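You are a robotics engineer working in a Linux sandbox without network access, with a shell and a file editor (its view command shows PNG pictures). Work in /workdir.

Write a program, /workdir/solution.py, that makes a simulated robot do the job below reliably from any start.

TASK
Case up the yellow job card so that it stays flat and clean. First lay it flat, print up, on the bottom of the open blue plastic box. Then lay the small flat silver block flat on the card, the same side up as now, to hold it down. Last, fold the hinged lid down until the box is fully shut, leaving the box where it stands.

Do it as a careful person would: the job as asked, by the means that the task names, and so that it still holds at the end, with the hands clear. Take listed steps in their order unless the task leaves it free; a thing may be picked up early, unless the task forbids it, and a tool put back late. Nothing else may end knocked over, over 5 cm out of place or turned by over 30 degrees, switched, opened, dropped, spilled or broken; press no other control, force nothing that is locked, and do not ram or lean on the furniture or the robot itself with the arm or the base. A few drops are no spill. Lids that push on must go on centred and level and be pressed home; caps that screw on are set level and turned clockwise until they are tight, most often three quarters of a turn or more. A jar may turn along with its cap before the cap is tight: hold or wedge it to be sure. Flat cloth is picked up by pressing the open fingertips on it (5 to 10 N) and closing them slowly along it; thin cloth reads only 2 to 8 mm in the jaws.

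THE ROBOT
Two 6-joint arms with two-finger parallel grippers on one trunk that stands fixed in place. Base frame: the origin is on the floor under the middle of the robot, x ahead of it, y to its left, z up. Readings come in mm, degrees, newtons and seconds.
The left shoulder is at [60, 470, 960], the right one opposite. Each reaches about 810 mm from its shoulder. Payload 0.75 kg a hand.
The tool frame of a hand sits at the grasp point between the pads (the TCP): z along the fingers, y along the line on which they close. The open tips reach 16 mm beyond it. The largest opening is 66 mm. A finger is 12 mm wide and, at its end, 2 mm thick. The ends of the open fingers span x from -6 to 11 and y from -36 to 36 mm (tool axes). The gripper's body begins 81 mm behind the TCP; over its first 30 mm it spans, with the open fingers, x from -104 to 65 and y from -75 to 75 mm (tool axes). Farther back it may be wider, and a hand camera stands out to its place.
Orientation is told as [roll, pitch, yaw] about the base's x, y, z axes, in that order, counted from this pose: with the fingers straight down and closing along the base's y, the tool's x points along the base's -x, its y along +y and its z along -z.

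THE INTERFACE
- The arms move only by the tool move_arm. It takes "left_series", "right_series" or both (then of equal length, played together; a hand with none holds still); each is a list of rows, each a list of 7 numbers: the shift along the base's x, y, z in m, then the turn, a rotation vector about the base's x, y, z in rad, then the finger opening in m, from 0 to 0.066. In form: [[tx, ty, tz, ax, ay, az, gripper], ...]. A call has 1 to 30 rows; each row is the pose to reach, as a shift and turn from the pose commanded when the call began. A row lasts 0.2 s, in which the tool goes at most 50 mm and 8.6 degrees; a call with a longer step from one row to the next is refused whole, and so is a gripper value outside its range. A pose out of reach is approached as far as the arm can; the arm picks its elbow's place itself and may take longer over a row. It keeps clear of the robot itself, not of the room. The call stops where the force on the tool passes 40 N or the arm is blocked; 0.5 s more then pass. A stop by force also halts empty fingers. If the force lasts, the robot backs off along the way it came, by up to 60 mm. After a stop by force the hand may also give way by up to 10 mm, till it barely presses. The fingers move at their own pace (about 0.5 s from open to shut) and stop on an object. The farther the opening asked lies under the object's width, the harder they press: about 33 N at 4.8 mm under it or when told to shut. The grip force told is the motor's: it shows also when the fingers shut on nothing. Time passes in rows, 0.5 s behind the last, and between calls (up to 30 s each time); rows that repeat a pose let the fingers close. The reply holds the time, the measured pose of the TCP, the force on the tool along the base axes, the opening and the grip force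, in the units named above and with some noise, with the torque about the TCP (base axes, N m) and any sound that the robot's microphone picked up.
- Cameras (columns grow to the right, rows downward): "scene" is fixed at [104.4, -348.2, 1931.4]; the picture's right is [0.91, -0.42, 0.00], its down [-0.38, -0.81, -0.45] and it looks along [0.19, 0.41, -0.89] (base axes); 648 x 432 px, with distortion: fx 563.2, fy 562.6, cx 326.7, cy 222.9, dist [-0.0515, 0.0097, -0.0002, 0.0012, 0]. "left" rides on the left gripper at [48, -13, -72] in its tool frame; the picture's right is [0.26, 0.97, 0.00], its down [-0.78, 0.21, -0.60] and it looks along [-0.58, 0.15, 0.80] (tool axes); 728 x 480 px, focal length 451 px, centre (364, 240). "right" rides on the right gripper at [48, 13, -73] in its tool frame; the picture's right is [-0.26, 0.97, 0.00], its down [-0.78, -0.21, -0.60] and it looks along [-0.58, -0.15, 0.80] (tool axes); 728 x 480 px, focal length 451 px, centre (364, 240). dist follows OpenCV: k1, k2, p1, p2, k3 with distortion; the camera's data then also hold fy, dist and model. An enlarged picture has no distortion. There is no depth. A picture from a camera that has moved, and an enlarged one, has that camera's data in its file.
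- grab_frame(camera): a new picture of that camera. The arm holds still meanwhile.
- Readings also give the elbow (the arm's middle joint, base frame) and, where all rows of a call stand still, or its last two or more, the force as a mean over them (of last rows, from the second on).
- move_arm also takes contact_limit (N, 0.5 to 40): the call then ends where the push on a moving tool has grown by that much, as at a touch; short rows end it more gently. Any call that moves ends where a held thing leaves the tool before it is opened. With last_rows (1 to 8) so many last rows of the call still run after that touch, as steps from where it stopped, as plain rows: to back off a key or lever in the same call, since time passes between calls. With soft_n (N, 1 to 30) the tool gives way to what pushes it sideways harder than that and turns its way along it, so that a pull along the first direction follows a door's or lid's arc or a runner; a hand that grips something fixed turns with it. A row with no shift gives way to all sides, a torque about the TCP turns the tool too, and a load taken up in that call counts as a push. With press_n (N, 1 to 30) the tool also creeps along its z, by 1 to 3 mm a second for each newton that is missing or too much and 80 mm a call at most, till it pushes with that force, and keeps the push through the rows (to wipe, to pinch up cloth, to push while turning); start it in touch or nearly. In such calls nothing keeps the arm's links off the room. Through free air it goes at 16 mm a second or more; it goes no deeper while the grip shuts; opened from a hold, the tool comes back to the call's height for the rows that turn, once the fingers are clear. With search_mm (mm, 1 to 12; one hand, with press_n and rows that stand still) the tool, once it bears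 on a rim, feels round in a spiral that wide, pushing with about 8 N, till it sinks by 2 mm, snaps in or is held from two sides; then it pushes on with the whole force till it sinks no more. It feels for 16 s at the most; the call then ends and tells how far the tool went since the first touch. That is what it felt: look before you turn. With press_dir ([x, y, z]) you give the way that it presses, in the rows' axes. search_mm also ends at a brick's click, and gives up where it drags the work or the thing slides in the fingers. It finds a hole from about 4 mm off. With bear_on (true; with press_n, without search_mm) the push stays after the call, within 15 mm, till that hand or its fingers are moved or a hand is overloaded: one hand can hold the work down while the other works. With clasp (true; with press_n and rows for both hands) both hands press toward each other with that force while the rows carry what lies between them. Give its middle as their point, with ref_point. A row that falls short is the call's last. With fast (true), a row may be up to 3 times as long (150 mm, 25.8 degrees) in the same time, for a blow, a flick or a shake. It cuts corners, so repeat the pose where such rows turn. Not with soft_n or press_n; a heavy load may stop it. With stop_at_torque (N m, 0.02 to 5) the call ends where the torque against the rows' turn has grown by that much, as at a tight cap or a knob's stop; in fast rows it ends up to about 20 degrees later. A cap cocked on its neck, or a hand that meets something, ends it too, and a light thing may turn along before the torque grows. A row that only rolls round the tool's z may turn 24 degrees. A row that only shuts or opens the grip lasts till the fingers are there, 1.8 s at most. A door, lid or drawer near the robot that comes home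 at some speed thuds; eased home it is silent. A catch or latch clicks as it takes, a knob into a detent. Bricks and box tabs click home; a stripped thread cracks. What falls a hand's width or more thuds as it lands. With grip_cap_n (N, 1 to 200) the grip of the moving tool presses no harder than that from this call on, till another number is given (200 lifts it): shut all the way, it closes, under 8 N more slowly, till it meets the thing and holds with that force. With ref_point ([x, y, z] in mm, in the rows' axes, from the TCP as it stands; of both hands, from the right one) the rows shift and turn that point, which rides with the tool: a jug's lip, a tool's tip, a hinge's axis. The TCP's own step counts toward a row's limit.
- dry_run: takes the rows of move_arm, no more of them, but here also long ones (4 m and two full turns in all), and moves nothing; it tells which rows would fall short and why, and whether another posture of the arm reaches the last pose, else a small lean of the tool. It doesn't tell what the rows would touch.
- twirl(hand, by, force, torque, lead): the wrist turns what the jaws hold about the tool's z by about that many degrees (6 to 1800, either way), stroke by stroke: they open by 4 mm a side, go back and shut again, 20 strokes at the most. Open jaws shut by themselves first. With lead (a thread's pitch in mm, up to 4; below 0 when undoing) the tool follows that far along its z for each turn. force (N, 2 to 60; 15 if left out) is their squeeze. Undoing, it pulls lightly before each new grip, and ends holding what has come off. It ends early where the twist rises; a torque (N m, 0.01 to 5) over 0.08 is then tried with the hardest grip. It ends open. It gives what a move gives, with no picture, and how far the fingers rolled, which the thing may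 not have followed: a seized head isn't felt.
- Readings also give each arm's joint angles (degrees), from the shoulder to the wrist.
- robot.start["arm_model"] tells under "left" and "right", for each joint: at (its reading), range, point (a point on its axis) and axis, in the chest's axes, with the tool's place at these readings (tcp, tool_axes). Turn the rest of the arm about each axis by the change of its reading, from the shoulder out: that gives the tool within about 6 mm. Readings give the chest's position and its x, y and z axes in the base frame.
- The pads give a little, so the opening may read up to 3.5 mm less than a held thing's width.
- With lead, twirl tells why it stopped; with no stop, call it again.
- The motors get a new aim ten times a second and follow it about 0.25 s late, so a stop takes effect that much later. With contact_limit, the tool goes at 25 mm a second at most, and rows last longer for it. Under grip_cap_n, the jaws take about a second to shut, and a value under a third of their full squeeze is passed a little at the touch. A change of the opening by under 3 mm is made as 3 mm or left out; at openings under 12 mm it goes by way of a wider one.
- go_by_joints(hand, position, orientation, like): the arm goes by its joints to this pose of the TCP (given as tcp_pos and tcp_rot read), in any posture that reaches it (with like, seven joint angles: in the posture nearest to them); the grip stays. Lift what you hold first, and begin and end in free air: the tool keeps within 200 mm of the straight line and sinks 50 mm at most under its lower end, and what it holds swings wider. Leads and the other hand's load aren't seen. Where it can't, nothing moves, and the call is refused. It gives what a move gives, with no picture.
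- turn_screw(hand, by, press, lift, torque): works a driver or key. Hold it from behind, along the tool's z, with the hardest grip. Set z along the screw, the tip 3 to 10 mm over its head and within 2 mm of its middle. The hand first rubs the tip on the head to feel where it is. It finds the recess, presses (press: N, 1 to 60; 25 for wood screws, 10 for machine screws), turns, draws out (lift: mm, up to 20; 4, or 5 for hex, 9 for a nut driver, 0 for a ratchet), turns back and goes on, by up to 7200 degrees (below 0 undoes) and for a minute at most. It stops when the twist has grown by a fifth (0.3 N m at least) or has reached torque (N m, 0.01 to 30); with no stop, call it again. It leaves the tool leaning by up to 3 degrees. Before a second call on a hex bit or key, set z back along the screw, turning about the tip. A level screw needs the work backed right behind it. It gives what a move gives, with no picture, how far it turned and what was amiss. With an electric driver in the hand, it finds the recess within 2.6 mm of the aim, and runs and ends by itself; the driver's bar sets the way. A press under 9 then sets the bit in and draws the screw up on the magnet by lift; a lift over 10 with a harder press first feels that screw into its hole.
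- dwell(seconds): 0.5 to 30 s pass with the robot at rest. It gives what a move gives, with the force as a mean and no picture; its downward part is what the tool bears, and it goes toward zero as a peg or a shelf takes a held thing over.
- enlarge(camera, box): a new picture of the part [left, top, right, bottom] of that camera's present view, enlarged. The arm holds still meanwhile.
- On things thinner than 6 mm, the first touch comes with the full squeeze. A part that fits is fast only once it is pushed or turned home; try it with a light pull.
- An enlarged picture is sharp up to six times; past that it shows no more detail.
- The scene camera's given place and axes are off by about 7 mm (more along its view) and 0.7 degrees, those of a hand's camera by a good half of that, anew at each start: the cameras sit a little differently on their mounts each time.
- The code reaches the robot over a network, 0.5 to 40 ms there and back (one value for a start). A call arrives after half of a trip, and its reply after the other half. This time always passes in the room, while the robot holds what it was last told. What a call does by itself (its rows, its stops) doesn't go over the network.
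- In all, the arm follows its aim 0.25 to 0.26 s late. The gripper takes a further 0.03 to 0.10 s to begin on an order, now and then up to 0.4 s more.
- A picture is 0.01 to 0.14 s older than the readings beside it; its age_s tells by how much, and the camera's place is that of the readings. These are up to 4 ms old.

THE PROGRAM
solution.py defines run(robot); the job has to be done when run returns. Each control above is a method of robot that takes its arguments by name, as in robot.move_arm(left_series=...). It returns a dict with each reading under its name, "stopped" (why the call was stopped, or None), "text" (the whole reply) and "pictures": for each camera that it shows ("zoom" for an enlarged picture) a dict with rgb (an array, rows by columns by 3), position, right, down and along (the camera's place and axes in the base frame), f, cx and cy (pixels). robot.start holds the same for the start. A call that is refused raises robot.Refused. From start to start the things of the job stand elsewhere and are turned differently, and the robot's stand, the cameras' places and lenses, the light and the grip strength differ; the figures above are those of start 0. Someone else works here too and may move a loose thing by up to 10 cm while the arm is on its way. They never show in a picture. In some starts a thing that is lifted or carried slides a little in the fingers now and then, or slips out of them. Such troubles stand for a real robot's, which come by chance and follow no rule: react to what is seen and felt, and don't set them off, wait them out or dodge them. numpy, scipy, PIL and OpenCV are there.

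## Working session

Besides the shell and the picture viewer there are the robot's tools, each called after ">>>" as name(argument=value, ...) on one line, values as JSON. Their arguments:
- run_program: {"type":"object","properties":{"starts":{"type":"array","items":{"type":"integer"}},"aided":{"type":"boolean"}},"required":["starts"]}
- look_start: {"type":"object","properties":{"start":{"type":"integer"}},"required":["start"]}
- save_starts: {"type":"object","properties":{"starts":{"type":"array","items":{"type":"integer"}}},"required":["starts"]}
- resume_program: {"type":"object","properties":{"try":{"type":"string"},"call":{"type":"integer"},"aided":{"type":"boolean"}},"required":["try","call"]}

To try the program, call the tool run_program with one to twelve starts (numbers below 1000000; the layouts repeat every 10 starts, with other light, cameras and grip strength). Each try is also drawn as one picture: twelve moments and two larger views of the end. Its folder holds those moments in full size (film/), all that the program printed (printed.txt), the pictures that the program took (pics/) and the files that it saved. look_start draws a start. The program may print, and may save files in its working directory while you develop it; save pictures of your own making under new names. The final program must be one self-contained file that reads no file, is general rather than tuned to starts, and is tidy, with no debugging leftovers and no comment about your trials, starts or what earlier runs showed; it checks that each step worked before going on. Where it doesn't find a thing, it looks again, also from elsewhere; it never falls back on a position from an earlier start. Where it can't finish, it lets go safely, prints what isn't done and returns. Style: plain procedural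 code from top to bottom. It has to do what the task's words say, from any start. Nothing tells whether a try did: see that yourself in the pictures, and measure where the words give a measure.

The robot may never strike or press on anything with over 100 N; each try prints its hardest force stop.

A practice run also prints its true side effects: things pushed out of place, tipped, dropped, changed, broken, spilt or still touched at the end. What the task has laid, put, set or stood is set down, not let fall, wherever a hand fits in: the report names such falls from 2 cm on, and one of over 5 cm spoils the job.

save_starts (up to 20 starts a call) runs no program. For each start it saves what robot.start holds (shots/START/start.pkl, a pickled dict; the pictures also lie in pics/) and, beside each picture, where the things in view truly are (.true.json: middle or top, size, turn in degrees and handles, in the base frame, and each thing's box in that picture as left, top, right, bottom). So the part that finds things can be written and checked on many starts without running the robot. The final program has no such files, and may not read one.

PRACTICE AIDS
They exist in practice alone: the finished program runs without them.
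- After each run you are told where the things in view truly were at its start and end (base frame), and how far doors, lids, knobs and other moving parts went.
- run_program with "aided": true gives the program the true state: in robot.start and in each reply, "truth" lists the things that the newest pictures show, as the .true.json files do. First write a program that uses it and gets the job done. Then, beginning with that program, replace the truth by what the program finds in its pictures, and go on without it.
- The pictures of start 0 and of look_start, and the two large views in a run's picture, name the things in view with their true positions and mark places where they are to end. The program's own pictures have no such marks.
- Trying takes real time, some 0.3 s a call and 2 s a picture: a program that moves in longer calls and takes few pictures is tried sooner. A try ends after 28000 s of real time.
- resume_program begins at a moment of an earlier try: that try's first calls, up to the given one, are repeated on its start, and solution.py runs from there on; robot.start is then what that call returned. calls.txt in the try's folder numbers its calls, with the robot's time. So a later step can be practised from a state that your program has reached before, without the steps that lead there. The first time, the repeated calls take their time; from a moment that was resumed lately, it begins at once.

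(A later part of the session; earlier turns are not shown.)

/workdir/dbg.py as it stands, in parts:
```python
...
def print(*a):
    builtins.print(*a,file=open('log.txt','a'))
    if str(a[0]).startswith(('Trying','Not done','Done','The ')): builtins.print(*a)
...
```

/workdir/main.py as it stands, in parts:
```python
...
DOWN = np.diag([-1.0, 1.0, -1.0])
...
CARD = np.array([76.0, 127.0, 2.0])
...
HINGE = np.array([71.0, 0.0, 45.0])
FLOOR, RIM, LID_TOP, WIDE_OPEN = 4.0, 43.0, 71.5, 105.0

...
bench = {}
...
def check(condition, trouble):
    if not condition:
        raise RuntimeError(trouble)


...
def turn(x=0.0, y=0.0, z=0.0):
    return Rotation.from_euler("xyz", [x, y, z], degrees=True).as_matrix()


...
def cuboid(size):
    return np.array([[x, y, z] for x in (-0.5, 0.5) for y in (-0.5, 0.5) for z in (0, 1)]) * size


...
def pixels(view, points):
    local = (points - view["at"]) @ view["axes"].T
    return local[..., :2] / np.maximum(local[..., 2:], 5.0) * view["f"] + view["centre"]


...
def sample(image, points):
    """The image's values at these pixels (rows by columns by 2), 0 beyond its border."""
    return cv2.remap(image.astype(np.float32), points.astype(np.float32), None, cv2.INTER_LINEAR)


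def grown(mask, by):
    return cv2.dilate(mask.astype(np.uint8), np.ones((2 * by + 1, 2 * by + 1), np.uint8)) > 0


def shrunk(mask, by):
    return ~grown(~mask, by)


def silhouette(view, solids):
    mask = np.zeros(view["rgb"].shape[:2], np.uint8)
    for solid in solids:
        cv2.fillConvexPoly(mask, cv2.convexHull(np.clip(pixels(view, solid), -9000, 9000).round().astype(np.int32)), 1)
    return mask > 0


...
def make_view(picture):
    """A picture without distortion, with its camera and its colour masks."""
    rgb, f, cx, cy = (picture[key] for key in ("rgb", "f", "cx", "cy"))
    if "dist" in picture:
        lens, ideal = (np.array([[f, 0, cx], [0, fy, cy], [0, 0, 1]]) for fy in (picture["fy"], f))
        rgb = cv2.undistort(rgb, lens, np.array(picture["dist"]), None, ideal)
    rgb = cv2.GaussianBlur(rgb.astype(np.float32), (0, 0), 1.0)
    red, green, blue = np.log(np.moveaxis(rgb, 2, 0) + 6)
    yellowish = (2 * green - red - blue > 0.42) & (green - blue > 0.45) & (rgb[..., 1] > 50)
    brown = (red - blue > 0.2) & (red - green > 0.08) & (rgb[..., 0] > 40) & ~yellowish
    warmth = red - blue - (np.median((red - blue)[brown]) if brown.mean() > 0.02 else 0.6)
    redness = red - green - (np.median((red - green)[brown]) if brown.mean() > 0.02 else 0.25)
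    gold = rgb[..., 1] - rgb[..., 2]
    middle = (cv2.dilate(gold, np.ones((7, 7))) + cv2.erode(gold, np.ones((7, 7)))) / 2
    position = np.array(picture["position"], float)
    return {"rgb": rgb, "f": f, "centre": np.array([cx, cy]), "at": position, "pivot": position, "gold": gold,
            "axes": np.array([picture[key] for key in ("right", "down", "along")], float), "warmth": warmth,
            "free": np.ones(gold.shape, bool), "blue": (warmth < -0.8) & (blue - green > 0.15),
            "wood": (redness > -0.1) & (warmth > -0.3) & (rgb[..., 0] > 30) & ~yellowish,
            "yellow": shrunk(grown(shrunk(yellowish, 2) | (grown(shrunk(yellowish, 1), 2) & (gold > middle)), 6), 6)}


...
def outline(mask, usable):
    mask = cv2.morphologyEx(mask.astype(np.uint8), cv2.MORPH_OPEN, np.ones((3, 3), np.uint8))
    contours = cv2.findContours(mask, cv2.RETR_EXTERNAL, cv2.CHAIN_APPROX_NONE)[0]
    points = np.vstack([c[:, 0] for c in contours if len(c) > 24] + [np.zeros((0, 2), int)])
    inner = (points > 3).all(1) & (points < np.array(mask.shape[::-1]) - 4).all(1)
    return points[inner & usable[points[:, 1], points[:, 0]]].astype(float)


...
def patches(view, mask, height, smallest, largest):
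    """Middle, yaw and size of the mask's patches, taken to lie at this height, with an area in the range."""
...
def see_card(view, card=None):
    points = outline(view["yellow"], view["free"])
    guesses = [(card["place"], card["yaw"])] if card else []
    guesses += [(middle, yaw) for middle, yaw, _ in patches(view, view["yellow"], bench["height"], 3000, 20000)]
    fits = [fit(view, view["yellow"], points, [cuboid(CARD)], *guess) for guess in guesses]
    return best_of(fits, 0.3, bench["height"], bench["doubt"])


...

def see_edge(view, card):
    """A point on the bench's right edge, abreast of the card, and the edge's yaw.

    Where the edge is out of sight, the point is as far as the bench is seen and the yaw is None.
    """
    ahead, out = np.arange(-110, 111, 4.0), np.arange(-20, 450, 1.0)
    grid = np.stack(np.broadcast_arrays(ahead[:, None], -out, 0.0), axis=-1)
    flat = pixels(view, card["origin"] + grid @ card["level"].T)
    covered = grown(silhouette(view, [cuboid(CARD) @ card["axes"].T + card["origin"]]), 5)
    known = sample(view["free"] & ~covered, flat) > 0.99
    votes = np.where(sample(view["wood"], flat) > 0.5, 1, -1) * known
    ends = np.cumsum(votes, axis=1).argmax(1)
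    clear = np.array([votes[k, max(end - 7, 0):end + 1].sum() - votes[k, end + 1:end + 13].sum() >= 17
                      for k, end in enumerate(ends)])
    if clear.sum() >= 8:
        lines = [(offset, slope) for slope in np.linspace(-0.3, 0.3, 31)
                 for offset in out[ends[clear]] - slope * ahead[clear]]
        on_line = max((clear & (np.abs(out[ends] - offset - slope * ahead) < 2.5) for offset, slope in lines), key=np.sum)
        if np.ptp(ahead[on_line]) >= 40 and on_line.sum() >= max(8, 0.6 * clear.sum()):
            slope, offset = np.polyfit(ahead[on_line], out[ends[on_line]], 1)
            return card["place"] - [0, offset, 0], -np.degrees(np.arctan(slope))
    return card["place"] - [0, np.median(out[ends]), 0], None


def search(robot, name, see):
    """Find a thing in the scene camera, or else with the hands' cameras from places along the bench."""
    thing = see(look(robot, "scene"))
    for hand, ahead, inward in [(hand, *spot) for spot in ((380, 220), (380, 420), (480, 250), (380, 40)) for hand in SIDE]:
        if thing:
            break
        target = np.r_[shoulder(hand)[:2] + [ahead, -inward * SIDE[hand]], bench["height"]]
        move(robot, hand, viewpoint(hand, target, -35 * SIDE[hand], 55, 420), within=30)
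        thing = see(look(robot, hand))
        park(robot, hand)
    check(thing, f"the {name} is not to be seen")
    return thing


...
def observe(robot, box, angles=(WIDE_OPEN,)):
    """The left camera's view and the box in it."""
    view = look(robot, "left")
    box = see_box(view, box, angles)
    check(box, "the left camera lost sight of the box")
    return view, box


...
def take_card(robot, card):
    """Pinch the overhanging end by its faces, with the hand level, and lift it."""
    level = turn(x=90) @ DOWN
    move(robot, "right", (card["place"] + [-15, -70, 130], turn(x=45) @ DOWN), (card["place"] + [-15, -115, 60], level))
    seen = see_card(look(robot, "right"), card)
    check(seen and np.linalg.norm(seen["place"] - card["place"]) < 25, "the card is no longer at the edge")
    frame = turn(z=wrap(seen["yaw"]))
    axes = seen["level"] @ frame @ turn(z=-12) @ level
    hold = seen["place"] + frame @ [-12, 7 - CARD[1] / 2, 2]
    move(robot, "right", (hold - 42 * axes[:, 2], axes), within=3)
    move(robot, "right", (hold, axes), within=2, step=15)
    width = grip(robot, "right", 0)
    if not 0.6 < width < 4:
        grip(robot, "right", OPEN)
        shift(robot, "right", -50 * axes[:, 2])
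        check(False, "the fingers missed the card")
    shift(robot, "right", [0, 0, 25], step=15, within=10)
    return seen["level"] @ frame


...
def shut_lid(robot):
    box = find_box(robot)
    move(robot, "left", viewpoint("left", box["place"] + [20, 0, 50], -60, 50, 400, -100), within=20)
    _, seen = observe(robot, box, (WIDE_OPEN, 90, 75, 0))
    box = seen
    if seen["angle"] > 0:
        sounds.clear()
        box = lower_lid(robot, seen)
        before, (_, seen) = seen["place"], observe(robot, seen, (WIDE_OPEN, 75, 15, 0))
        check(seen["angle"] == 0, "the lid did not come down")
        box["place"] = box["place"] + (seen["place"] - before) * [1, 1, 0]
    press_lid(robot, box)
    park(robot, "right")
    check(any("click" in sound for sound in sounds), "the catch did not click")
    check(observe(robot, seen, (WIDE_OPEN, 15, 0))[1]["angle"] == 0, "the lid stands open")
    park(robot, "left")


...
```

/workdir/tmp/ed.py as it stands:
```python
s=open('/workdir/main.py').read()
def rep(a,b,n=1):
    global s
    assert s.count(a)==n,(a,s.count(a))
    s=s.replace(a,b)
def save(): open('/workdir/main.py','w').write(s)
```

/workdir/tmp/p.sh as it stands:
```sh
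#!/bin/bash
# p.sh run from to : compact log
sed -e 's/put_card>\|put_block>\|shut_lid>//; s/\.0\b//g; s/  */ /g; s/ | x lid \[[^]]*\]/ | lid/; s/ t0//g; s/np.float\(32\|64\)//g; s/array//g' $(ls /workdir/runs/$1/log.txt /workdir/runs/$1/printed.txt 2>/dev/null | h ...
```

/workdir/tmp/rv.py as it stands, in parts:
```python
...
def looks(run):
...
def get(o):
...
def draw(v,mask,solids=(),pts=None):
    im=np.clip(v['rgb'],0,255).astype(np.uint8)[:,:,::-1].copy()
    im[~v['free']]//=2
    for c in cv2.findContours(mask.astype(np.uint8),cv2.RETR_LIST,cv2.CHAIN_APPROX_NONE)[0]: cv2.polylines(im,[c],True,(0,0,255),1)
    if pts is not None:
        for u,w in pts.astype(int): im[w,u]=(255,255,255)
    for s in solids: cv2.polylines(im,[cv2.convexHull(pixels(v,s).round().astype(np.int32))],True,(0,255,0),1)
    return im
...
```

View /workdir/tmp/a.png

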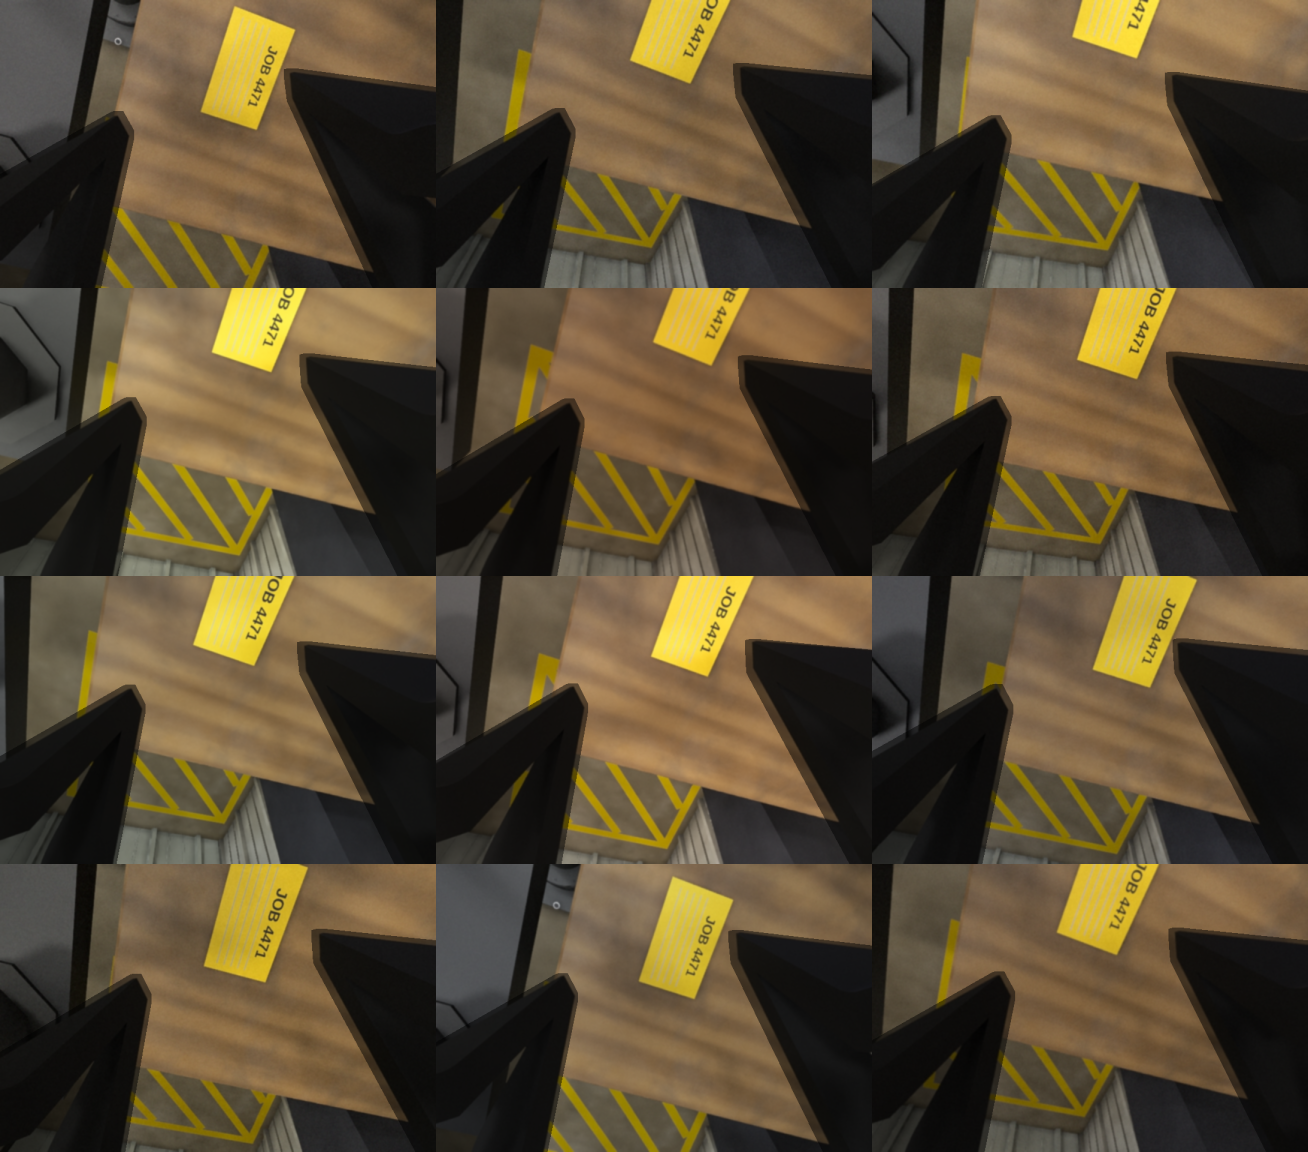

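```bash
cd /workdir && python3 - <<'E'
exec(open('tmp/ed.py').read())
a=s.index('def see_edge'); b=s.index('def search')
s=s[:a]+'''def see_edge(view, card):
    """A point on the bench's right edge, abreast of the card, and the edge's yaw.

    The edge is the nearest straight line past which the picture is less red.  Where it is out of
    sight, the point is as far as the bench is seen and the yaw is None.
    """
    ahead, out, slopes = np.arange(-110, 111, 4.0)[:, None], np.arange(-30, 450, 1.0), np.linspace(-0.25, 0.25, 26)
    clear = view["free"] & ~grown(silhouette(view, [cuboid(CARD) @ card["axes"].T + card["origin"]]), 5)
    shares, steps, reach = [], [], []
    for slope in slopes:
        grid = np.stack(np.broadcast_arrays(ahead, -out - slope * ahead, 0.0), axis=-1)
        flat = pixels(view, card["origin"] + grid @ card["level"].T)
        known = cv2.blur(sample(clear, flat), (13, 1)) > 0.99
        step = cv2.filter2D(sample(view["redness"], flat), -1, np.array([[1, 2, 2, 2, 1, 0, -1, -2, -2, -2, -1]]) / 8)
        shares.append(((step > 0.04) & known).sum(0) / (known.sum(0) + 6))
        steps.append((np.clip(step, -0.3, 0.3) * known).sum(0) / (known.sum(0) + 6))
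        reach.append(out[known.sum(0) > 15].max(initial=0))
    lines = np.flatnonzero(np.max(shares, 0) > 0.6)
    if not len(lines):
        return card["place"] - [0, min(reach), 0], None
    steps = np.array(steps)[:, lines[0]:lines[0] + 15]
    slope, offset = np.unravel_index(steps.argmax(), steps.shape)
    return card["place"] - [0, out[lines[0] + offset], 0], -np.degrees(np.arctan(slopes[slope]))


'''+s[b:]
rep('''"gold": gold,
            "axes"''','''"gold": gold,
            "redness": redness, "axes"''')
save()
E
cd tmp && cat > t5.py <<'E'
from rv import *
import time
bench.update(height=899,doubt=25); T=[]
def tru(o):
    m=re.search(r'card \[(.*?)\]',' '.join(o['rest'])); return np.array(eval(m[1]))
def seen(o):
    m=re.search(r'see_card \[(.*?)\] yaw (\S+)',' '.join(o['rest'])); return m and dict(place=np.array([float(x) for x in m[1].split()]),yaw=float(m[2]))
for run in [f'017_start{n}' for n in range(20,32)]+['016_start15','016_start0','016_start2','015_start5']:
    L=looks(run); e=tru(L[0])[1]-230; out=[]
    for o in L:
        if o['cam']=='right' and (o['head'].endswith('slide_to_edge]') or run[:3]=='017') and seen(o):
            v=get(o); c=see_card(v,seen(o))
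            if not c: continue
            t=time.time(); p,y=see_edge(v,c)
            out.append(f"{(p[1]-c['place'][1])-(e-tru(o)[1]):.0f}/{'None' if y is None else round(y-c['yaw'],1)}")
    print(run,*out)
print(time.time()-t)
E
python3 t5.py
```

```text
017_start20 -6/-3.7 -9/-2.6 -8/-1.8
017_start21 7/1.1 5/1.0 9/1.2
017_start22 6/0.4 7/0.5
017_start23 4/-1.2 6/-0.9 5/-1.2
017_start24 5/0.0 4/0.2
017_start25 5/0.4 3/1.5 5/0.1
017_start26 6/0.7 7/1.1 7/0.9
017_start27 3/-0.9 4/-0.9 2/-1.0
017_start28 3/-0.5 4/-0.7 2/-0.8
017_start29 2/-0.8 4/-2.1 1/-1.0
017_start30 -4/-3.6 -8/-2.5 -6/-1.8
017_start31 5/0.9 6/1.1 3/1.1
016_start15 5/1.0 4/-0.5 3/0.3
016_start0 -6/-4.2 1/3.9 0/3.5 0/3.2 0/3.3
016_start2 6/0.2 1/-0.3 1/-0.5
015_start5 5/0.2 1/-0.5
0.03814506530761719
```

```bash
cd /workdir && python3 - <<'E'
exec(open('tmp/ed.py').read())
rep('''    guesses += [(middle, yaw) for middle, yaw, _ in patches(view, view["yellow"], bench["height"], 3000, 20000)]
''','''    for mask in (view["yellow"], grown(shrunk(view["yellow"], 12), 12)):
        guesses += [(middle, yaw) for middle, yaw, _ in patches(view, mask, bench["height"], 3000, 20000)]
''')
rep('''(card["place"] + [-15, -70, 130], turn(x=45) @ DOWN), (card["place"] + [-15, -115, 60], level))''','''(card["place"] + [-40, -70, 130], turn(x=45) @ DOWN), (card["place"] + [-55, -118, 55], level))''')
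rep('FLOOR, RIM, LID_TOP, WIDE_OPEN = 4.0, 43.0, 71.5, 105.0','FLOOR, RIM, LID_TOP = 4.0, 43.0, 71.5\nWIDE_OPEN, AJAR = 105.0, 2.5')
rep('observe(robot, seen, (WIDE_OPEN, 75, 15, 0))','observe(robot, seen, (WIDE_OPEN, 75, 15, AJAR))')
rep('check(seen["angle"] == 0, "the lid did not come down")','check(seen["angle"] == AJAR, "the lid did not come down")')
save()
E
cat main.py dbg.py > solution.py
```

```text
(no output)
```

>>> run_program(starts=[0,15,8,21,23,24,26,27,29,32], aided=true)

```text
start 0: the program ran to its end; ended at 141 s after 106 calls; force stops 0; side effects: none; picture: runs/018_start0/film.png
truly, at the start (base frame, mm): job card middle [390.0, -170.0, 901.0], turned -90.0 degrees; lunch box top [410.0, 70.0, 904.0], turned -90.0 degrees; gauge block middle [370.0, 280.0, 904.0], turned 0.0 degrees; lunch box lid middle [522.0, 70.0, 1010.0], turned to 105.0 degrees (shut 0.0, open 105.0); lunch box middle [410.0, 70.0, 921.0], turned -90.0 degrees; rubber stamp middle [570.0, 250.0, 939.0], turned -90.0 degrees
truly, at the end (base frame, mm): job card middle [404.0, -381.0, 901.0], turned -95.0 degrees; lunch box top [410.0, 70.0, 904.0], turned -90.0 degrees; gauge block middle [370.0, 280.0, 904.0], turned 0.0 degrees; lunch box lid middle [522.0, 70.0, 1010.0], turned to 105.0 degrees (shut 0.0, open 105.0); parts carton middle [410.0, 570.0, 935.0], turned -88.0 degrees; rubber stamp middle [570.0, 250.0, 939.0], turned -90.0 degrees; lunch box middle [410.0, 70.0, 921.0], turned -90.0 degrees
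truly, parts that move: lunch box lid turns from 0 (shut) to 105 (open) degrees: 105 at the start, 105 to 105 on the way, 105 at the end; stamps drawer slides from 0 (shut) to 368 (open) mm: 0 at the start, 0 to 0 on the way, 0 at the end; job clock mode dial turns from 0 (shut) to 70 (open) degrees: -0 at the start, -0 to -0 on the way, -0 at the end
Trying to lay the card in the box: the card is no longer at the edge
Trying to lay the card in the box: the card is no longer at the edge
Trying to lay the card in the box: the card is no longer at the edge
Trying to lay the card in the box: the card is no longer at the edge
Not done: lay the card in the box; lay the block on the card; shut the lid

start 15: the program ran to its end; ended at 153 s after 128 calls; force stops 0; side effects: none; picture: runs/018_start15/film.png
truly, at the start (base frame, mm): job card middle [440.0, -220.0, 901.0], turned -90.0 degrees; lunch box top [460.0, 20.0, 904.0], turned -90.0 degrees; gauge block middle [420.0, 230.0, 904.0], turned 0.0 degrees; lunch box lid middle [572.0, 20.0, 1010.0], turned to 105.0 degrees (shut 0.0, open 105.0); parts carton middle [460.0, 520.0, 935.0], turned -88.0 degrees; lunch box middle [460.0, 20.0, 921.0], turned -90.0 degrees; parts carton middle [460.0, 780.0, 935.0], turned -90.0 degrees
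truly, at the end (base frame, mm): lunch box lid middle [459.0, 22.0, 967.0], turned to -0.0 degrees (shut 0.0, open 105.0); parts carton middle [460.0, 520.0, 935.0], turned -88.0 degrees
truly, parts that move: lunch box lid turns from 0 (shut) to 105 (open) degrees: 105 at the start, -0 to 105 on the way, -0 at the end; stamps drawer slides from 0 (shut) to 368 (open) mm: 0 at the start, 0 to 0 on the way, 0 at the end; job clock mode dial turns from 0 (shut) to 70 (open) degrees: -0 at the start, -0 to -0 on the way, -0 at the end; job clock punch button slides from 0 (shut) to 5 (open) mm: -0 at the start, -0 to -0 on the way, -0 at the end
Done: the card lies under the block in the shut box.

start 8: the program ran to its end; ended at 125 s after 92 calls; force stops 0; side effects: none; picture: runs/018_start8/film.png
truly, at the start (base frame, mm): job card middle [440.0, -220.0, 901.0], turned -90.0 degrees; lunch box top [460.0, 20.0, 904.0], turned -90.0 degrees; gauge block middle [420.0, 230.0, 904.0], turned 0.0 degrees; lunch box lid middle [572.0, 20.0, 1010.0], turned to 105.0 degrees (shut 0.0, open 105.0); parts carton middle [460.0, 520.0, 935.0], turned -88.0 degrees; parts carton middle [460.0, 780.0, 935.0], turned -90.0 degrees
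truly, at the end (base frame, mm): job card middle [441.0, -421.0, 901.0], turned -91.0 degrees; lunch box top [460.0, 20.0, 904.0], turned -90.0 degrees; gauge block middle [420.0, 230.0, 904.0], turned 0.0 degrees; lunch box lid middle [572.0, 20.0, 1010.0], turned to 105.0 degrees (shut 0.0, open 105.0); parts carton middle [460.0, 520.0, 935.0], turned -88.0 degrees; rubber stamp middle [620.0, 200.0, 939.0], turned -90.0 degrees
truly, parts that move: lunch box lid turns from 0 (shut) to 105 (open) degrees: 105 at the start, 105 to 105 on the way, 105 at the end; stamps drawer slides from 0 (shut) to 368 (open) mm: 0 at the start, 0 to 0 on the way, 0 at the end; job clock mode dial turns from 0 (shut) to 70 (open) degrees: -0 at the start, -0 to -0 on the way, -0 at the end
Trying to lay the card in the box: the card is no longer at the edge
Trying to lay the card in the box: the card is no longer at the edge
Trying to lay the card in the box: the card is no longer at the edge
Trying to lay the card in the box: the card is no longer at the edge
Not done: lay the card in the box; lay the block on the card; shut the lid

start 21: the program ran to its end; ended at 112 s after 80 calls; force stops 0; side effects: none; picture: runs/018_start21/film.png
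truly, at the start (base frame, mm): job card middle [440.0, -220.0, 901.0], turned -90.0 degrees; lunch box top [460.0, 20.0, 904.0], turned -90.0 degrees; gauge block middle [420.0, 230.0, 904.0], turned 0.0 degrees; lunch box lid middle [572.0, 20.0, 1010.0], turned to 105.0 degrees (shut 0.0, open 105.0); lunch box middle [460.0, 20.0, 921.0], turned -90.0 degrees
truly, at the end (base frame, mm): job card middle [435.0, -415.0, 901.0], turned -89.0 degrees; lunch box top [460.0, 20.0, 904.0], turned -90.0 degrees; gauge block middle [420.0, 230.0, 904.0], turned 0.0 degrees; lunch box lid middle [572.0, 20.0, 1010.0], turned to 105.0 degrees (shut 0.0, open 105.0); parts carton middle [460.0, 520.0, 935.0], turned -88.0 degrees; rubber stamp middle [620.0, 200.0, 939.0], turned -90.0 degrees
truly, parts that move: lunch box lid turns from 0 (shut) to 105 (open) degrees: 105 at the start, 105 to 105 on the way, 105 at the end; stamps drawer slides from 0 (shut) to 368 (open) mm: 0 at the start, 0 to 0 on the way, 0 at the end; job clock mode dial turns from 0 (shut) to 70 (open) degrees: -0 at the start, -0 to -0 on the way, -0 at the end
Trying to lay the card in the box: the card is no longer at the edge
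Trying to lay the card in the box: the card is no longer at the edge
Trying to lay the card in the box: the card is no longer at the edge
Trying to lay the card in the box: the card is no longer at the edge
Not done: lay the card in the box; lay the block on the card; shut the lid

start 23: the program ran to its end; ended at 156 s after 143 calls; force stops 0; side effects: none; picture: runs/018_start23/film.png
truly, at the start (base frame, mm): job card middle [390.0, -270.0, 901.0], turned -90.0 degrees; lunch box top [410.0, -30.0, 904.0], turned -90.0 degrees; gauge block middle [370.0, 180.0, 904.0], turned 0.0 degrees; lunch box lid middle [522.0, -30.0, 1010.0], turned to 105.0 degrees (shut 0.0, open 105.0); parts carton middle [410.0, 470.0, 935.0], turned -88.0 degrees; lunch box middle [410.0, -30.0, 921.0], turned -90.0 degrees; parts carton middle [410.0, 730.0, 935.0], turned -90.0 degrees
truly, at the end (base frame, mm): lunch box lid middle [407.0, -30.0, 967.0], turned to -0.0 degrees (shut 0.0, open 105.0); parts carton middle [410.0, 470.0, 935.0], turned -88.0 degrees; rubber stamp middle [570.0, 150.0, 939.0], turned -90.0 degrees
truly, parts that move: lunch box lid turns from 0 (shut) to 105 (open) degrees: 105 at the start, -0 to 105 on the way, -0 at the end; stamps drawer slides from 0 (shut) to 368 (open) mm: 0 at the start, 0 to 0 on the way, 0 at the end; job clock mode dial turns from 0 (shut) to 70 (open) degrees: -0 at the start, -0 to -0 on the way, -0 at the end; job clock punch button slides from 0 (shut) to 5 (open) mm: -0 at the start, -0 to -0 on the way, -0 at the end
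Done: the card lies under the block in the shut box.

start 24: the program ran to its end; ended at 125 s after 123 calls; force stops 0; side effects: none; picture: runs/018_start24/film.png
truly, at the start (base frame, mm): job card middle [440.0, -220.0, 901.0], turned -90.0 degrees; lunch box top [460.0, 20.0, 904.0], turned -90.0 degrees; gauge block middle [420.0, 230.0, 904.0], turned 0.0 degrees; lunch box lid middle [572.0, 20.0, 1010.0], turned to 105.0 degrees (shut 0.0, open 105.0); parts carton middle [460.0, 520.0, 935.0], turned -88.0 degrees; parts carton middle [460.0, 780.0, 935.0], turned -90.0 degrees
truly, at the end (base frame, mm): job card middle [461.0, 34.0, 905.0], turned -89.0 degrees; lunch box top [460.0, 20.0, 904.0], turned -90.0 degrees; gauge block middle [420.0, 230.0, 904.0], turned 0.0 degrees; lunch box lid middle [572.0, 20.0, 1010.0], turned to 105.0 degrees (shut 0.0, open 105.0); parts carton middle [460.0, 520.0, 935.0], turned -88.0 degrees; rubber stamp middle [620.0, 200.0, 939.0], turned -90.0 degrees
truly, parts that move: lunch box lid turns from 0 (shut) to 105 (open) degrees: 105 at the start, 105 to 105 on the way, 105 at the end; stamps drawer slides from 0 (shut) to 368 (open) mm: 0 at the start, 0 to 0 on the way, 0 at the end; job clock mode dial turns from 0 (shut) to 70 (open) degrees: -0 at the start, -0 to -0 on the way, -0 at the end
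Trying to lay the block on the card: the left camera lost sight of the block
Trying to lay the block on the card: the left camera lost sight of the block
Trying to lay the block on the card: the left camera lost sight of the block
Trying to lay the block on the card: the left camera lost sight of the block
Not done: lay the block on the card; shut the lid

start 26: the program ran to its end; ended at 174 s after 144 calls; force stops 0; side effects: none; picture: runs/018_start26/film.png
truly, at the start (base frame, mm): job card middle [440.0, -220.0, 901.0], turned -90.0 degrees; lunch box top [460.0, 20.0, 904.0], turned -90.0 degrees; gauge block middle [420.0, 230.0, 904.0], turned 0.0 degrees; lunch box lid middle [572.0, 20.0, 1010.0], turned to 105.0 degrees (shut 0.0, open 105.0); lunch box middle [460.0, 20.0, 921.0], turned -90.0 degrees; rubber stamp middle [620.0, 200.0, 939.0], turned -90.0 degrees
truly, at the end (base frame, mm): lunch box lid middle [458.0, 21.0, 967.0], turned to -0.0 degrees (shut 0.0, open 105.0); parts carton middle [460.0, 520.0, 935.0], turned -88.0 degrees
truly, parts that move: lunch box lid turns from 0 (shut) to 105 (open) degrees: 105 at the start, -0 to 105 on the way, -0 at the end; stamps drawer slides from 0 (shut) to 368 (open) mm: 0 at the start, 0 to 0 on the way, 0 at the end; job clock mode dial turns from 0 (shut) to 70 (open) degrees: -0 at the start, -0 to -0 on the way, -0 at the end; job clock punch button slides from 0 (shut) to 5 (open) mm: -0 at the start, -0 to -0 on the way, -0 at the end
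Trying to lay the card in the box: the card is no longer at the edge
Done: the card lies under the block in the shut box.

start 27: the program ran to its end; ended at 202 s after 177 calls; force stops 0; side effects: none; picture: runs/018_start27/film.png
truly, at the start (base frame, mm): job card middle [440.0, -220.0, 901.0], turned -90.0 degrees; lunch box top [460.0, 20.0, 904.0], turned -90.0 degrees; gauge block middle [420.0, 230.0, 904.0], turned 0.0 degrees; lunch box lid middle [572.0, 20.0, 1010.0], turned to 105.0 degrees (shut 0.0, open 105.0); lunch box middle [460.0, 20.0, 921.0], turned -90.0 degrees
truly, at the end (base frame, mm): lunch box lid middle [453.0, 41.0, 967.0], turned to -0.0 degrees (shut 0.0, open 105.0); parts carton middle [460.0, 520.0, 935.0], turned -88.0 degrees; rubber stamp middle [620.0, 200.0, 939.0], turned -90.0 degrees
truly, parts that move: lunch box lid turns from 0 (shut) to 105 (open) degrees: 105 at the start, -0 to 105 on the way, -0 at the end; stamps drawer slides from 0 (shut) to 368 (open) mm: 0 at the start, 0 to 0 on the way, 0 at the end; job clock mode dial turns from 0 (shut) to 70 (open) degrees: -0 at the start, -0 to -0 on the way, -0 at the end
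Trying to lay the block on the card: stopped in row 1 (left hand): the held thing left the tool; the commanded pose is now the measured one
Trying to shut the lid: the lid did not come down
Done: the card lies under the block in the shut box.

start 29: the program ran to its end; ended at 176 s after 151 calls; force stops 0; side effects: none; picture: runs/018_start29/film.png
truly, at the start (base frame, mm): job card middle [390.0, -220.0, 901.0], turned -90.0 degrees; lunch box top [410.0, 20.0, 904.0], turned -90.0 degrees; gauge block middle [370.0, 230.0, 904.0], turned 0.0 degrees; lunch box lid middle [522.0, 20.0, 1010.0], turned to 105.0 degrees (shut 0.0, open 105.0); lunch box middle [410.0, 20.0, 921.0], turned -90.0 degrees; rubber stamp middle [570.0, 200.0, 939.0], turned -90.0 degrees
truly, at the end (base frame, mm): job card middle [393.0, -417.0, 901.0], turned -91.0 degrees; lunch box top [410.0, 20.0, 904.0], turned -90.0 degrees; gauge block middle [370.0, 230.0, 904.0], turned 0.0 degrees; lunch box lid middle [522.0, 20.0, 1010.0], turned to 105.0 degrees (shut 0.0, open 105.0); parts carton middle [410.0, 520.0, 935.0], turned -88.0 degrees; rubber stamp middle [570.0, 200.0, 939.0], turned -90.0 degrees; parts carton middle [410.0, 780.0, 935.0], turned -90.0 degrees
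truly, parts that move: lunch box lid turns from 0 (shut) to 105 (open) degrees: 105 at the start, 105 to 105 on the way, 105 at the end; stamps drawer slides from 0 (shut) to 368 (open) mm: 0 at the start, 0 to 0 on the way, 0 at the end; job clock mode dial turns from 0 (shut) to 70 (open) degrees: -0 at the start, -0 to -0 on the way, -0 at the end
Trying to lay the card in the box: the card is no longer at the edge
Trying to lay the card in the box: the card is no longer at the edge
Trying to lay the card in the box: the card is no longer at the edge
Trying to lay the card in the box: the card is no longer at the edge
Not done: lay the card in the box; lay the block on the card; shut the lid

start 32: the program ran to its end; ended at 208 s after 191 calls; force stops 0; side effects: none; picture: runs/018_start32/film.png
truly, at the start (base frame, mm): job card middle [390.0, -270.0, 901.0], turned -90.0 degrees; lunch box top [410.0, -30.0, 904.0], turned -90.0 degrees; gauge block middle [370.0, 180.0, 904.0], turned 0.0 degrees; lunch box lid middle [522.0, -30.0, 1010.0], turned to 105.0 degrees (shut 0.0, open 105.0); parts carton middle [410.0, 470.0, 935.0], turned -88.0 degrees; parts carton middle [410.0, 730.0, 935.0], turned -90.0 degrees
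truly, at the end (base frame, mm): lunch box lid middle [409.0, -29.0, 967.0], turned to -0.0 degrees (shut 0.0, open 105.0); parts carton middle [410.0, 470.0, 935.0], turned -88.0 degrees; parts carton middle [410.0, 730.0, 935.0], turned -90.0 degrees; rubber stamp middle [570.0, 150.0, 939.0], turned -90.0 degrees
truly, parts that move: lunch box lid turns from 0 (shut) to 105 (open) degrees: 105 at the start, -0 to 105 on the way, -0 at the end; stamps drawer slides from 0 (shut) to 368 (open) mm: 0 at the start, 0 to 0 on the way, 0 at the end; job clock mode dial turns from 0 (shut) to 70 (open) degrees: -0 at the start, -0 to -0 on the way, -0 at the end; job clock punch button slides from 0 (shut) to 5 (open) mm: -0 at the start, -0 to -0 on the way, -0 at the end
Done: the card lies under the block in the shut box.
```

```bash
cd /workdir && for n in 0 8 21 29 26 15 23 24 27 32; do echo "== $n"; bash tmp/p.sh 018_start$n | grep -B9 -A2 "LOOK right.*take_card" | grep -v "TRUE\|^ [lr] \|LOOK\|see_box" | head -3 | tr '\n' ' ' ; bash tmp/p.sh 018_start$n | grep -m1 -B1 -A2 "LOOK right.*take_card" | cut -c1-90; done
cd tmp && cat > t3.py <<'E'
from rv import *
bench.update(height=899,doubt=25); T=[]
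for n in (0,8,21,29,26,15):
  L=looks(f'018_start{n}')
  o=[o for o in L if o['head'].endswith('take_card]')][0]
  v=get(o); T.append(draw(v,v['yellow'],[],outline(v['yellow'],v['free'])))
grid(T,2,s=.8)
E
python3 t3.py
```

```text
== 0
 see_card [ 415.8 -410.3 903.1] yaw -5.5 lean [-5.4 2.6] m 0.68   see_edge (([ 415.8, -429.3, 903.1]), (-1.718358001655459))  see_card [ 348.8 -345.9 889.3] yaw 7 lean [-4.4 5.1] m 0.79   r t=33.2 [take_card] [ 359.5 -530.4 960.1] err [-1.3 -2.1 2. ] 0.9 F 12 w 66 
LOOK right t=33.2 [take_card]
 TRUE card [404, -381, 901] -95 | block [370, 280, 904] 0 | lid 105 t | h box [410, 70, 92
 see_card [ 348.8 -345.9 889.3] yaw 7 lean [-4.4 5.1] m 0.79 
== 8
 see_card [ 447.4 -426.1 903.7] yaw -0.7 lean [-1.5 -0.5] m 0.79   see_edge (([ 447.4, -454.1, 903.7]), (-0.5729386976834864))  see_card [ 429.4 -405. 888.7] yaw 1.7 lean [-3.6 1.3] m 0.86   r t=44.7 [take_card] [ 390. -544.2 958.8] err [-2.4 -0.1 0.1] 1.7 F 15 w 66 
LOOK right t=44.7 [take_card]
 TRUE card [441, -421, 901] -91 | block [420, 230, 904] 0 | lid 105 t | h box [460, 20, 92
 see_card [ 429.4 -405. 888.7] yaw 1.7 lean [-3.6 1.3] m 0.86 
== 21
 see_card [ 419.8 -406.8 899.7] yaw -3.6 lean [ 0.2 -0.4] m 0.79   see_edge (([ 419.8, -439.8, 899.7]), (-4.004172940709388))  see_card [ 451.1 -419.8 904.4] yaw -1.2 lean [1.8 2.9] m 0.95   r t=33.3 [take_card] [ 362.1 -524.1 955.7] err [-2.7 0.7 1. ] 1.1 F 13 w 65.9 
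LOOK right t=33.3 [take_card]
 TRUE card [435, -415, 901] -89 | block [420, 230, 904] 0 | lid 105 t | h box [460, 20, 92
 see_card [ 451.1 -419.8 904.4] yaw -1.2 lean [1.8 2.9] m 0.95 
== 29
 see_card [ 400.8 -420.5 903. ] yaw 1.5 lean [-1.8 -0.5] m 0.78   see_edge (([ 400.8, -451.5, 903. ]), (1.7183580016554572))  see_card [ 378.2 -403.5 891. ] yaw 2.2 lean [-2.8 -1.2] m 0.87   r t=64.6 [take_card] [ 345. -539.4 959.7] err [-0.8 -0.9 1.7] 1.1 F 12 w 66 
LOOK right t=64.6 [take_card]
 TRUE card [393, -417, 901] -91 | block [370, 230, 904] 0 | lid 105 t | h box [410, 20, 92
 see_card [ 378.2 -403.5 891. ] yaw 2.2 lean [-2.8 -1.2] m 0.87 
== 26
 see_card [ 422.6 -408.2 899.6] yaw -0.5 lean [ 1. -0.7] m 0.88   see_edge (([ 422.6, -440.2, 899.6]), (-0.5729386976834864))  see_card [ 446.9 -422. 904.2] yaw -1.3 lean [1.2 0.5] m 0.96   r t=34.2 [take_card] [ 366. -527.7 956.1] err [-1.6 -1.5 1.5] 1.3 F 12 w 65.9 
LOOK right t=34.2 [take_card]
 TRUE card [433, -416, 901] -89 | block [420, 230, 904] 0 | lid 105 t | h box [460, 20, 92
 see_card [ 446.9 -422. 904.2] yaw -1.3 lean [1.2 0.5] m 0.96 
== 15
 see_card [ 427.2 -417.3 898.4] yaw 0.9 lean [-0.1 -0.1] m 0.80   see_edge (([ 427.2, -444.3, 898.4]), (0.5729386976834864))  see_card [ 448.6 -423. 907.6] yaw 0.2 lean [ 2. -0.2] m 0.95   r t=34.2 [take_card] [ 370.4 -536.3 954.6] err [-1.8 -1. 1.2] 1.4 F 13 w 66 
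LOOK right t=34.2 [take_card]
 TRUE card [436, -421, 901] -88 | block [420, 230, 904] 0 | lid 105 t | h box [460, 20, 92
 see_card [ 448.6 -423. 907.6] yaw 0.2 lean [ 2. -0.2] m 0.95 
== 23
 see_card [ 395.1 -467.9 903.5] yaw -1.8 lean [ 0.2 -1.6] m 0.78   see_edge (([ 395.1, -500.9, 903.5]), (-1.718358001655459))  see_card [ 388.9 -459.6 891. ] yaw -1.9 lean [-2.7 0.6] m 0.85   r t=44.2 [take_card] [ 339.2 -587.2 961. ] err [-0.9 -1.3 2.5] 1 F 14 w 66 
LOOK right t=44.2 [take_card]
 TRUE card [391, -466, 901] -91 | block [370, 180, 904] 0 | lid 105 t | h box [410, -30, 9
 see_card [ 388.9 -459.6 891. ] yaw -1.9 lean [-2.7 0.6] m 0.85 
== 24
 see_card [ 426.4 -416.5 902.2] yaw -2.5 lean [ 0.6 -0.9] m 0.79   see_edge (([ 426.4, -446.5, 902.2]), (-2.862405226111747))  see_card [ 439.7 -419.8 897.3] yaw -0.7 lean [-0.4 2.6] m 0.87   r t=43.4 [take_card] [ 368.8 -534.3 958.8] err [-2.6 0.2 1.6] 1.7 F 14 w 66 
LOOK right t=43.4 [take_card]
 TRUE card [433, -419, 901] -89 | block [420, 230, 904] 0 | lid 105 t | h box [460, 20, 92
 see_card [ 439.7 -419.8 897.3] yaw -0.7 lean [-0.4 2.6] m 0.87 
== 27
 see_card [ 438.9 -417.7 903.2] yaw -2.4 lean [-0.8 -0.6] m 0.78   see_edge (([ 438.9, -450.7, 903.2]), (-2.862405226111747))  see_card [ 436.7 -408. 894.4] yaw -0 lean [-1.5 2.3] m 0.86   r t=36 [take_card] [ 380.6 -536.1 958.8] err [-3.3 -0.4 0.6] 1.3 F 15 w 66 
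LOOK right t=36 [take_card]
 TRUE card [439, -415, 901] -90 | block [420, 230, 904] 0 | lid 105 t | h box [460, 20, 92
 see_card [ 436.7 -408. 894.4] yaw -0 lean [-1.5 2.3] m 0.86 
== 32
 see_card [ 371.5 -456.3 899.7] yaw 1 lean [ 0.9 -1.2] m 0.91   see_edge (([ 371.5, -489.3, 899.7]), (0.5729386976834864))  see_card [ 388.3 -469.9 900.2] yaw -1.9 lean [-0. -2.] m 0.95   r t=89.3 [take_card] [ 315.4 -576.1 956.2] err [-1.1 -1.8 1.5] 1 F 14 w 66 
LOOK right t=89.3 [take_card]
 TRUE card [377, -465, 901] -89 | block [370, 180, 904] 0 | lid 105 t | h box [410, -30, 9
 see_card [ 388.3 -469.9 900.2] yaw -1.9 lean [-0. -2.] m 0.95 
```

View /workdir/tmp/a.png

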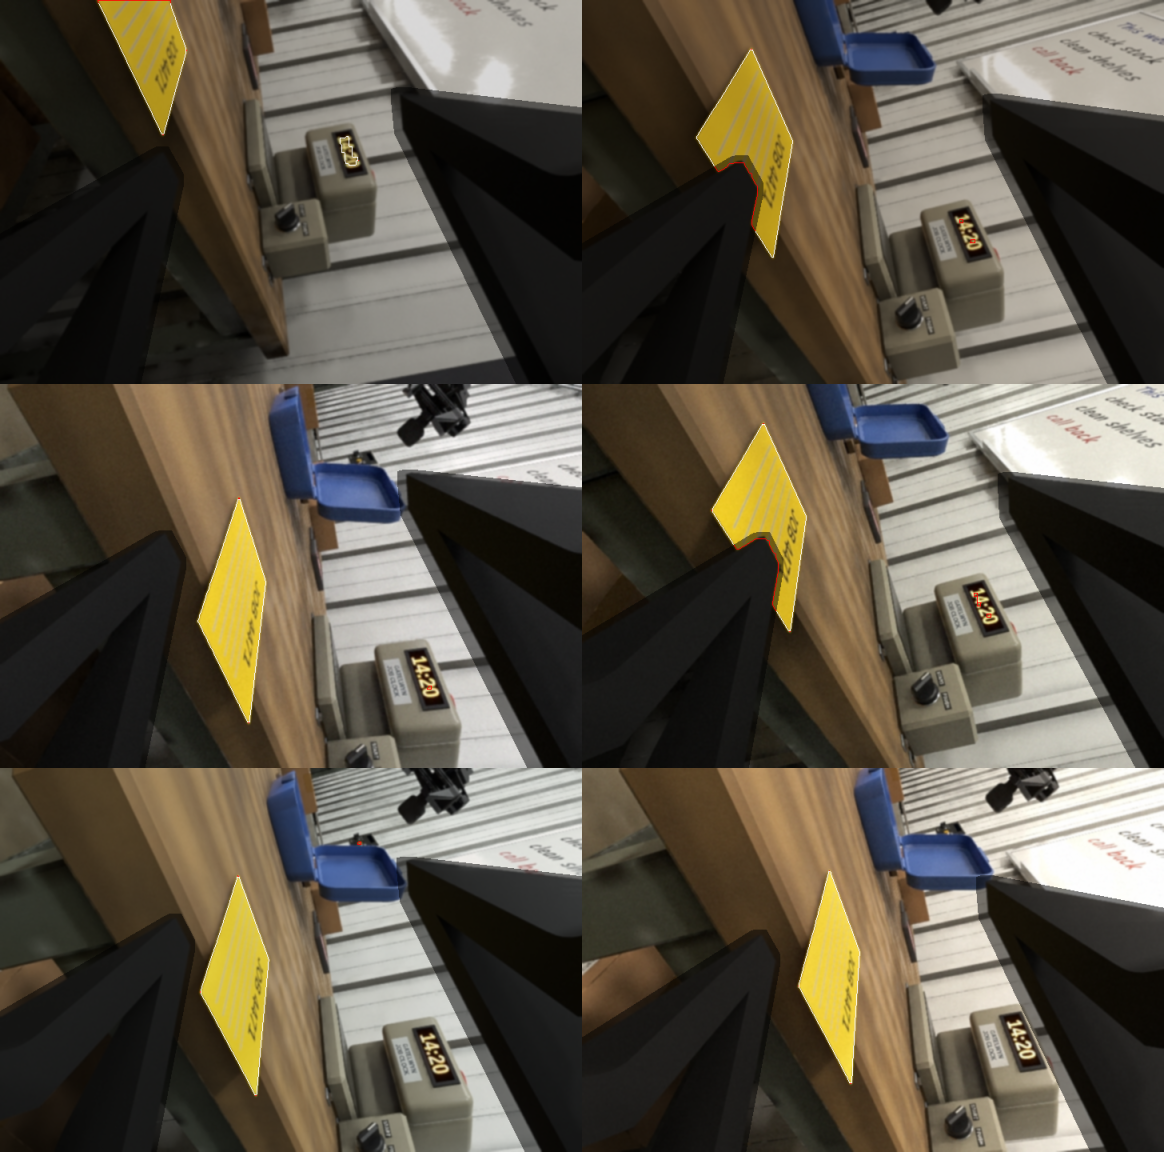

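```bash
cd /workdir
for n in 29 32; do echo "== $n"; bash tmp/p.sh 018_start$n | sed -n '/see_card /,/take_card/p' | head -150 | grep -A3 "LOOK right.*slide_to_edge\]" | grep -v "^--\|LOOK" | sed 's/| block.*//' | paste - - - | cut -c1-200| head -9; done; echo; bash tmp/p.sh 018_start24 | sed -n '/take_block/,/Trying/p' | head -22 | cut -c1-150
```

```text
== 29
 calibrate (([ 2. , -2.9, 0.6]), (0.8454812))	 TRUE card [390, -220, 901] -90 	 see_card [ 397.1 -216.5 900.7] yaw 2.6 lean [-0.8 -2.1] m 0.95 
 TRUE card [393, -413, 901] -91 	 see_card [ 400.8 -415.1 902.8] yaw 1.6 lean [-1.7 -0.8] m 0.80 	 see_edge (([ 400.8, -451.1, 902.8]), (1.7183580016554572))
 TRUE card [393, -415, 901] -91 	 see_card [ 400.4 -418.2 903. ] yaw 1.6 lean [-1.7 -0.6] m 0.79 	 see_edge (([ 400.4, -452.2, 903. ]), (1.7183580016554572))
 TRUE card [393, -415, 901] -91 	 see_card [ 399.4 -417.8 901.8] yaw 1.5 lean [-1.8 -1. ] m 0.79 	 see_edge (([ 399.4, -451.8, 901.8]), (1.7183580016554572))
 TRUE card [393, -417, 901] -91 	 see_card [ 400.8 -420.5 903. ] yaw 1.5 lean [-1.8 -0.5] m 0.78 	 see_edge (([ 400.8, -451.5, 903. ]), (1.7183580016554572))
 TRUE card [393, -417, 901] -91 	 see_card [ 401.6 -420.9 903.3] yaw 1.5 lean [-1.5 -0.5] m 0.75 	 see_edge (([ 401.6, -452.9, 903.3]), (1.7183580016554572))
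== 32
 calibrate (([-3.6, -1. , -2.8]), (0.81390053))	 TRUE card [390, -270, 901] -90 	 see_card [ 385.1 -265.5 901.3] yaw 0.5 lean [1.8 0.8] m 0.95 
 TRUE card [383, -461, 901] -90 	 see_card [ 378.2 -452.1 900.2] yaw 0.6 lean [ 0.8 -1. ] m 0.89 	 see_edge (([ 378.2, -489.1, 900.2]), (0.5729386976834864))
 TRUE card [379, -464, 901] -90 	 see_card [ 374.5 -453.7 900. ] yaw 0.6 lean [ 0.6 -1. ] m 0.89 	 see_edge (([ 374.5, -488.7, 900. ]), (0.5729386976834864))
 TRUE card [378, -464, 901] -90 	 see_card [ 372.3 -454.7 899.8] yaw 0.6 lean [ 0.8 -1.2] m 0.91 	 see_edge (([ 372.3, -488.7, 899.8]), (0.5729386976834864))
 TRUE card [378, -464, 901] -90 	 see_card [ 373.5 -455.8 900.8] yaw 0.8 lean [ 1. -0.8] m 0.90 	 see_edge (([ 373.5, -489.8, 900.8]), (0.5729386976834864))
 TRUE card [378, -465, 901] -89 	 see_card [ 373.1 -456.2 899.9] yaw 0.9 lean [ 1. -1.1] m 0.89 	 see_edge (([ 373.1, -490.2, 899.9]), (0.5729386976834864))
 TRUE card [377, -465, 901] -89 	 see_card [ 371.5 -456.3 899.7] yaw 1 lean [ 0.9 -1.2] m 0.91 	 see_edge (([ 371.5, -489.3, 899.7]), (0.5729386976834864))

 l t=83.1 [take_block] [ 367.4 233.3 1060.5] err [-6.6 3.5 6.9] 0.9 F 7 w 66 
 l t=83.8 [take_block] [ 371.3 229.7 1048.1] err [-2.7 -0.1 -5.5] 1 F 15 w 66 
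LOOK left t=83.8 [take_block]
 TRUE card [461, 34, 905] -89 | block [420, 230, 904] 0 | lid 105 t | h box [460, 20, 922] -90
 see_block None
Trying to lay the block on the card: the left camera lost sight of the block
 l t=96.2 [take_block] [ 369.1 231.7 1056.7] err [-4.9 1.6 3. ] 0.5 F 8 w 66 
LOOK left t=96.2 [take_block]
 TRUE card [461, 34, 905] -89 | block [420, 230, 904] 0 | lid 105 t | h box [460, 20, 922] -90
 see_block None
Trying to lay the block on the card: the left camera lost sight of the block
 l t=108.5 [take_block] [ 370.9 236.4 1055.1] err [-3.1 6.3 1.9] 0.9 F 4 w 66 
LOOK left t=108.5 [take_block]
 TRUE card [461, 34, 905] -89 | block [420, 230, 904] 0 | lid 105 t | h box [460, 20, 922] -90
 see_block None
Trying to lay the block on the card: the left camera lost sight of the block
 l t=120.6 [take_block] [ 369. 235.4 1057.5] err [-5. 5.3 3.9] 0.5 F 8 w 66 
LOOK left t=120.6 [take_block]
 TRUE card [461, 34, 905] -89 | block [420, 230, 904] 0 | lid 105 t | h box [460, 20, 922] -90
 see_block None
Trying to lay the block on the card: the left camera lost sight of the block
```

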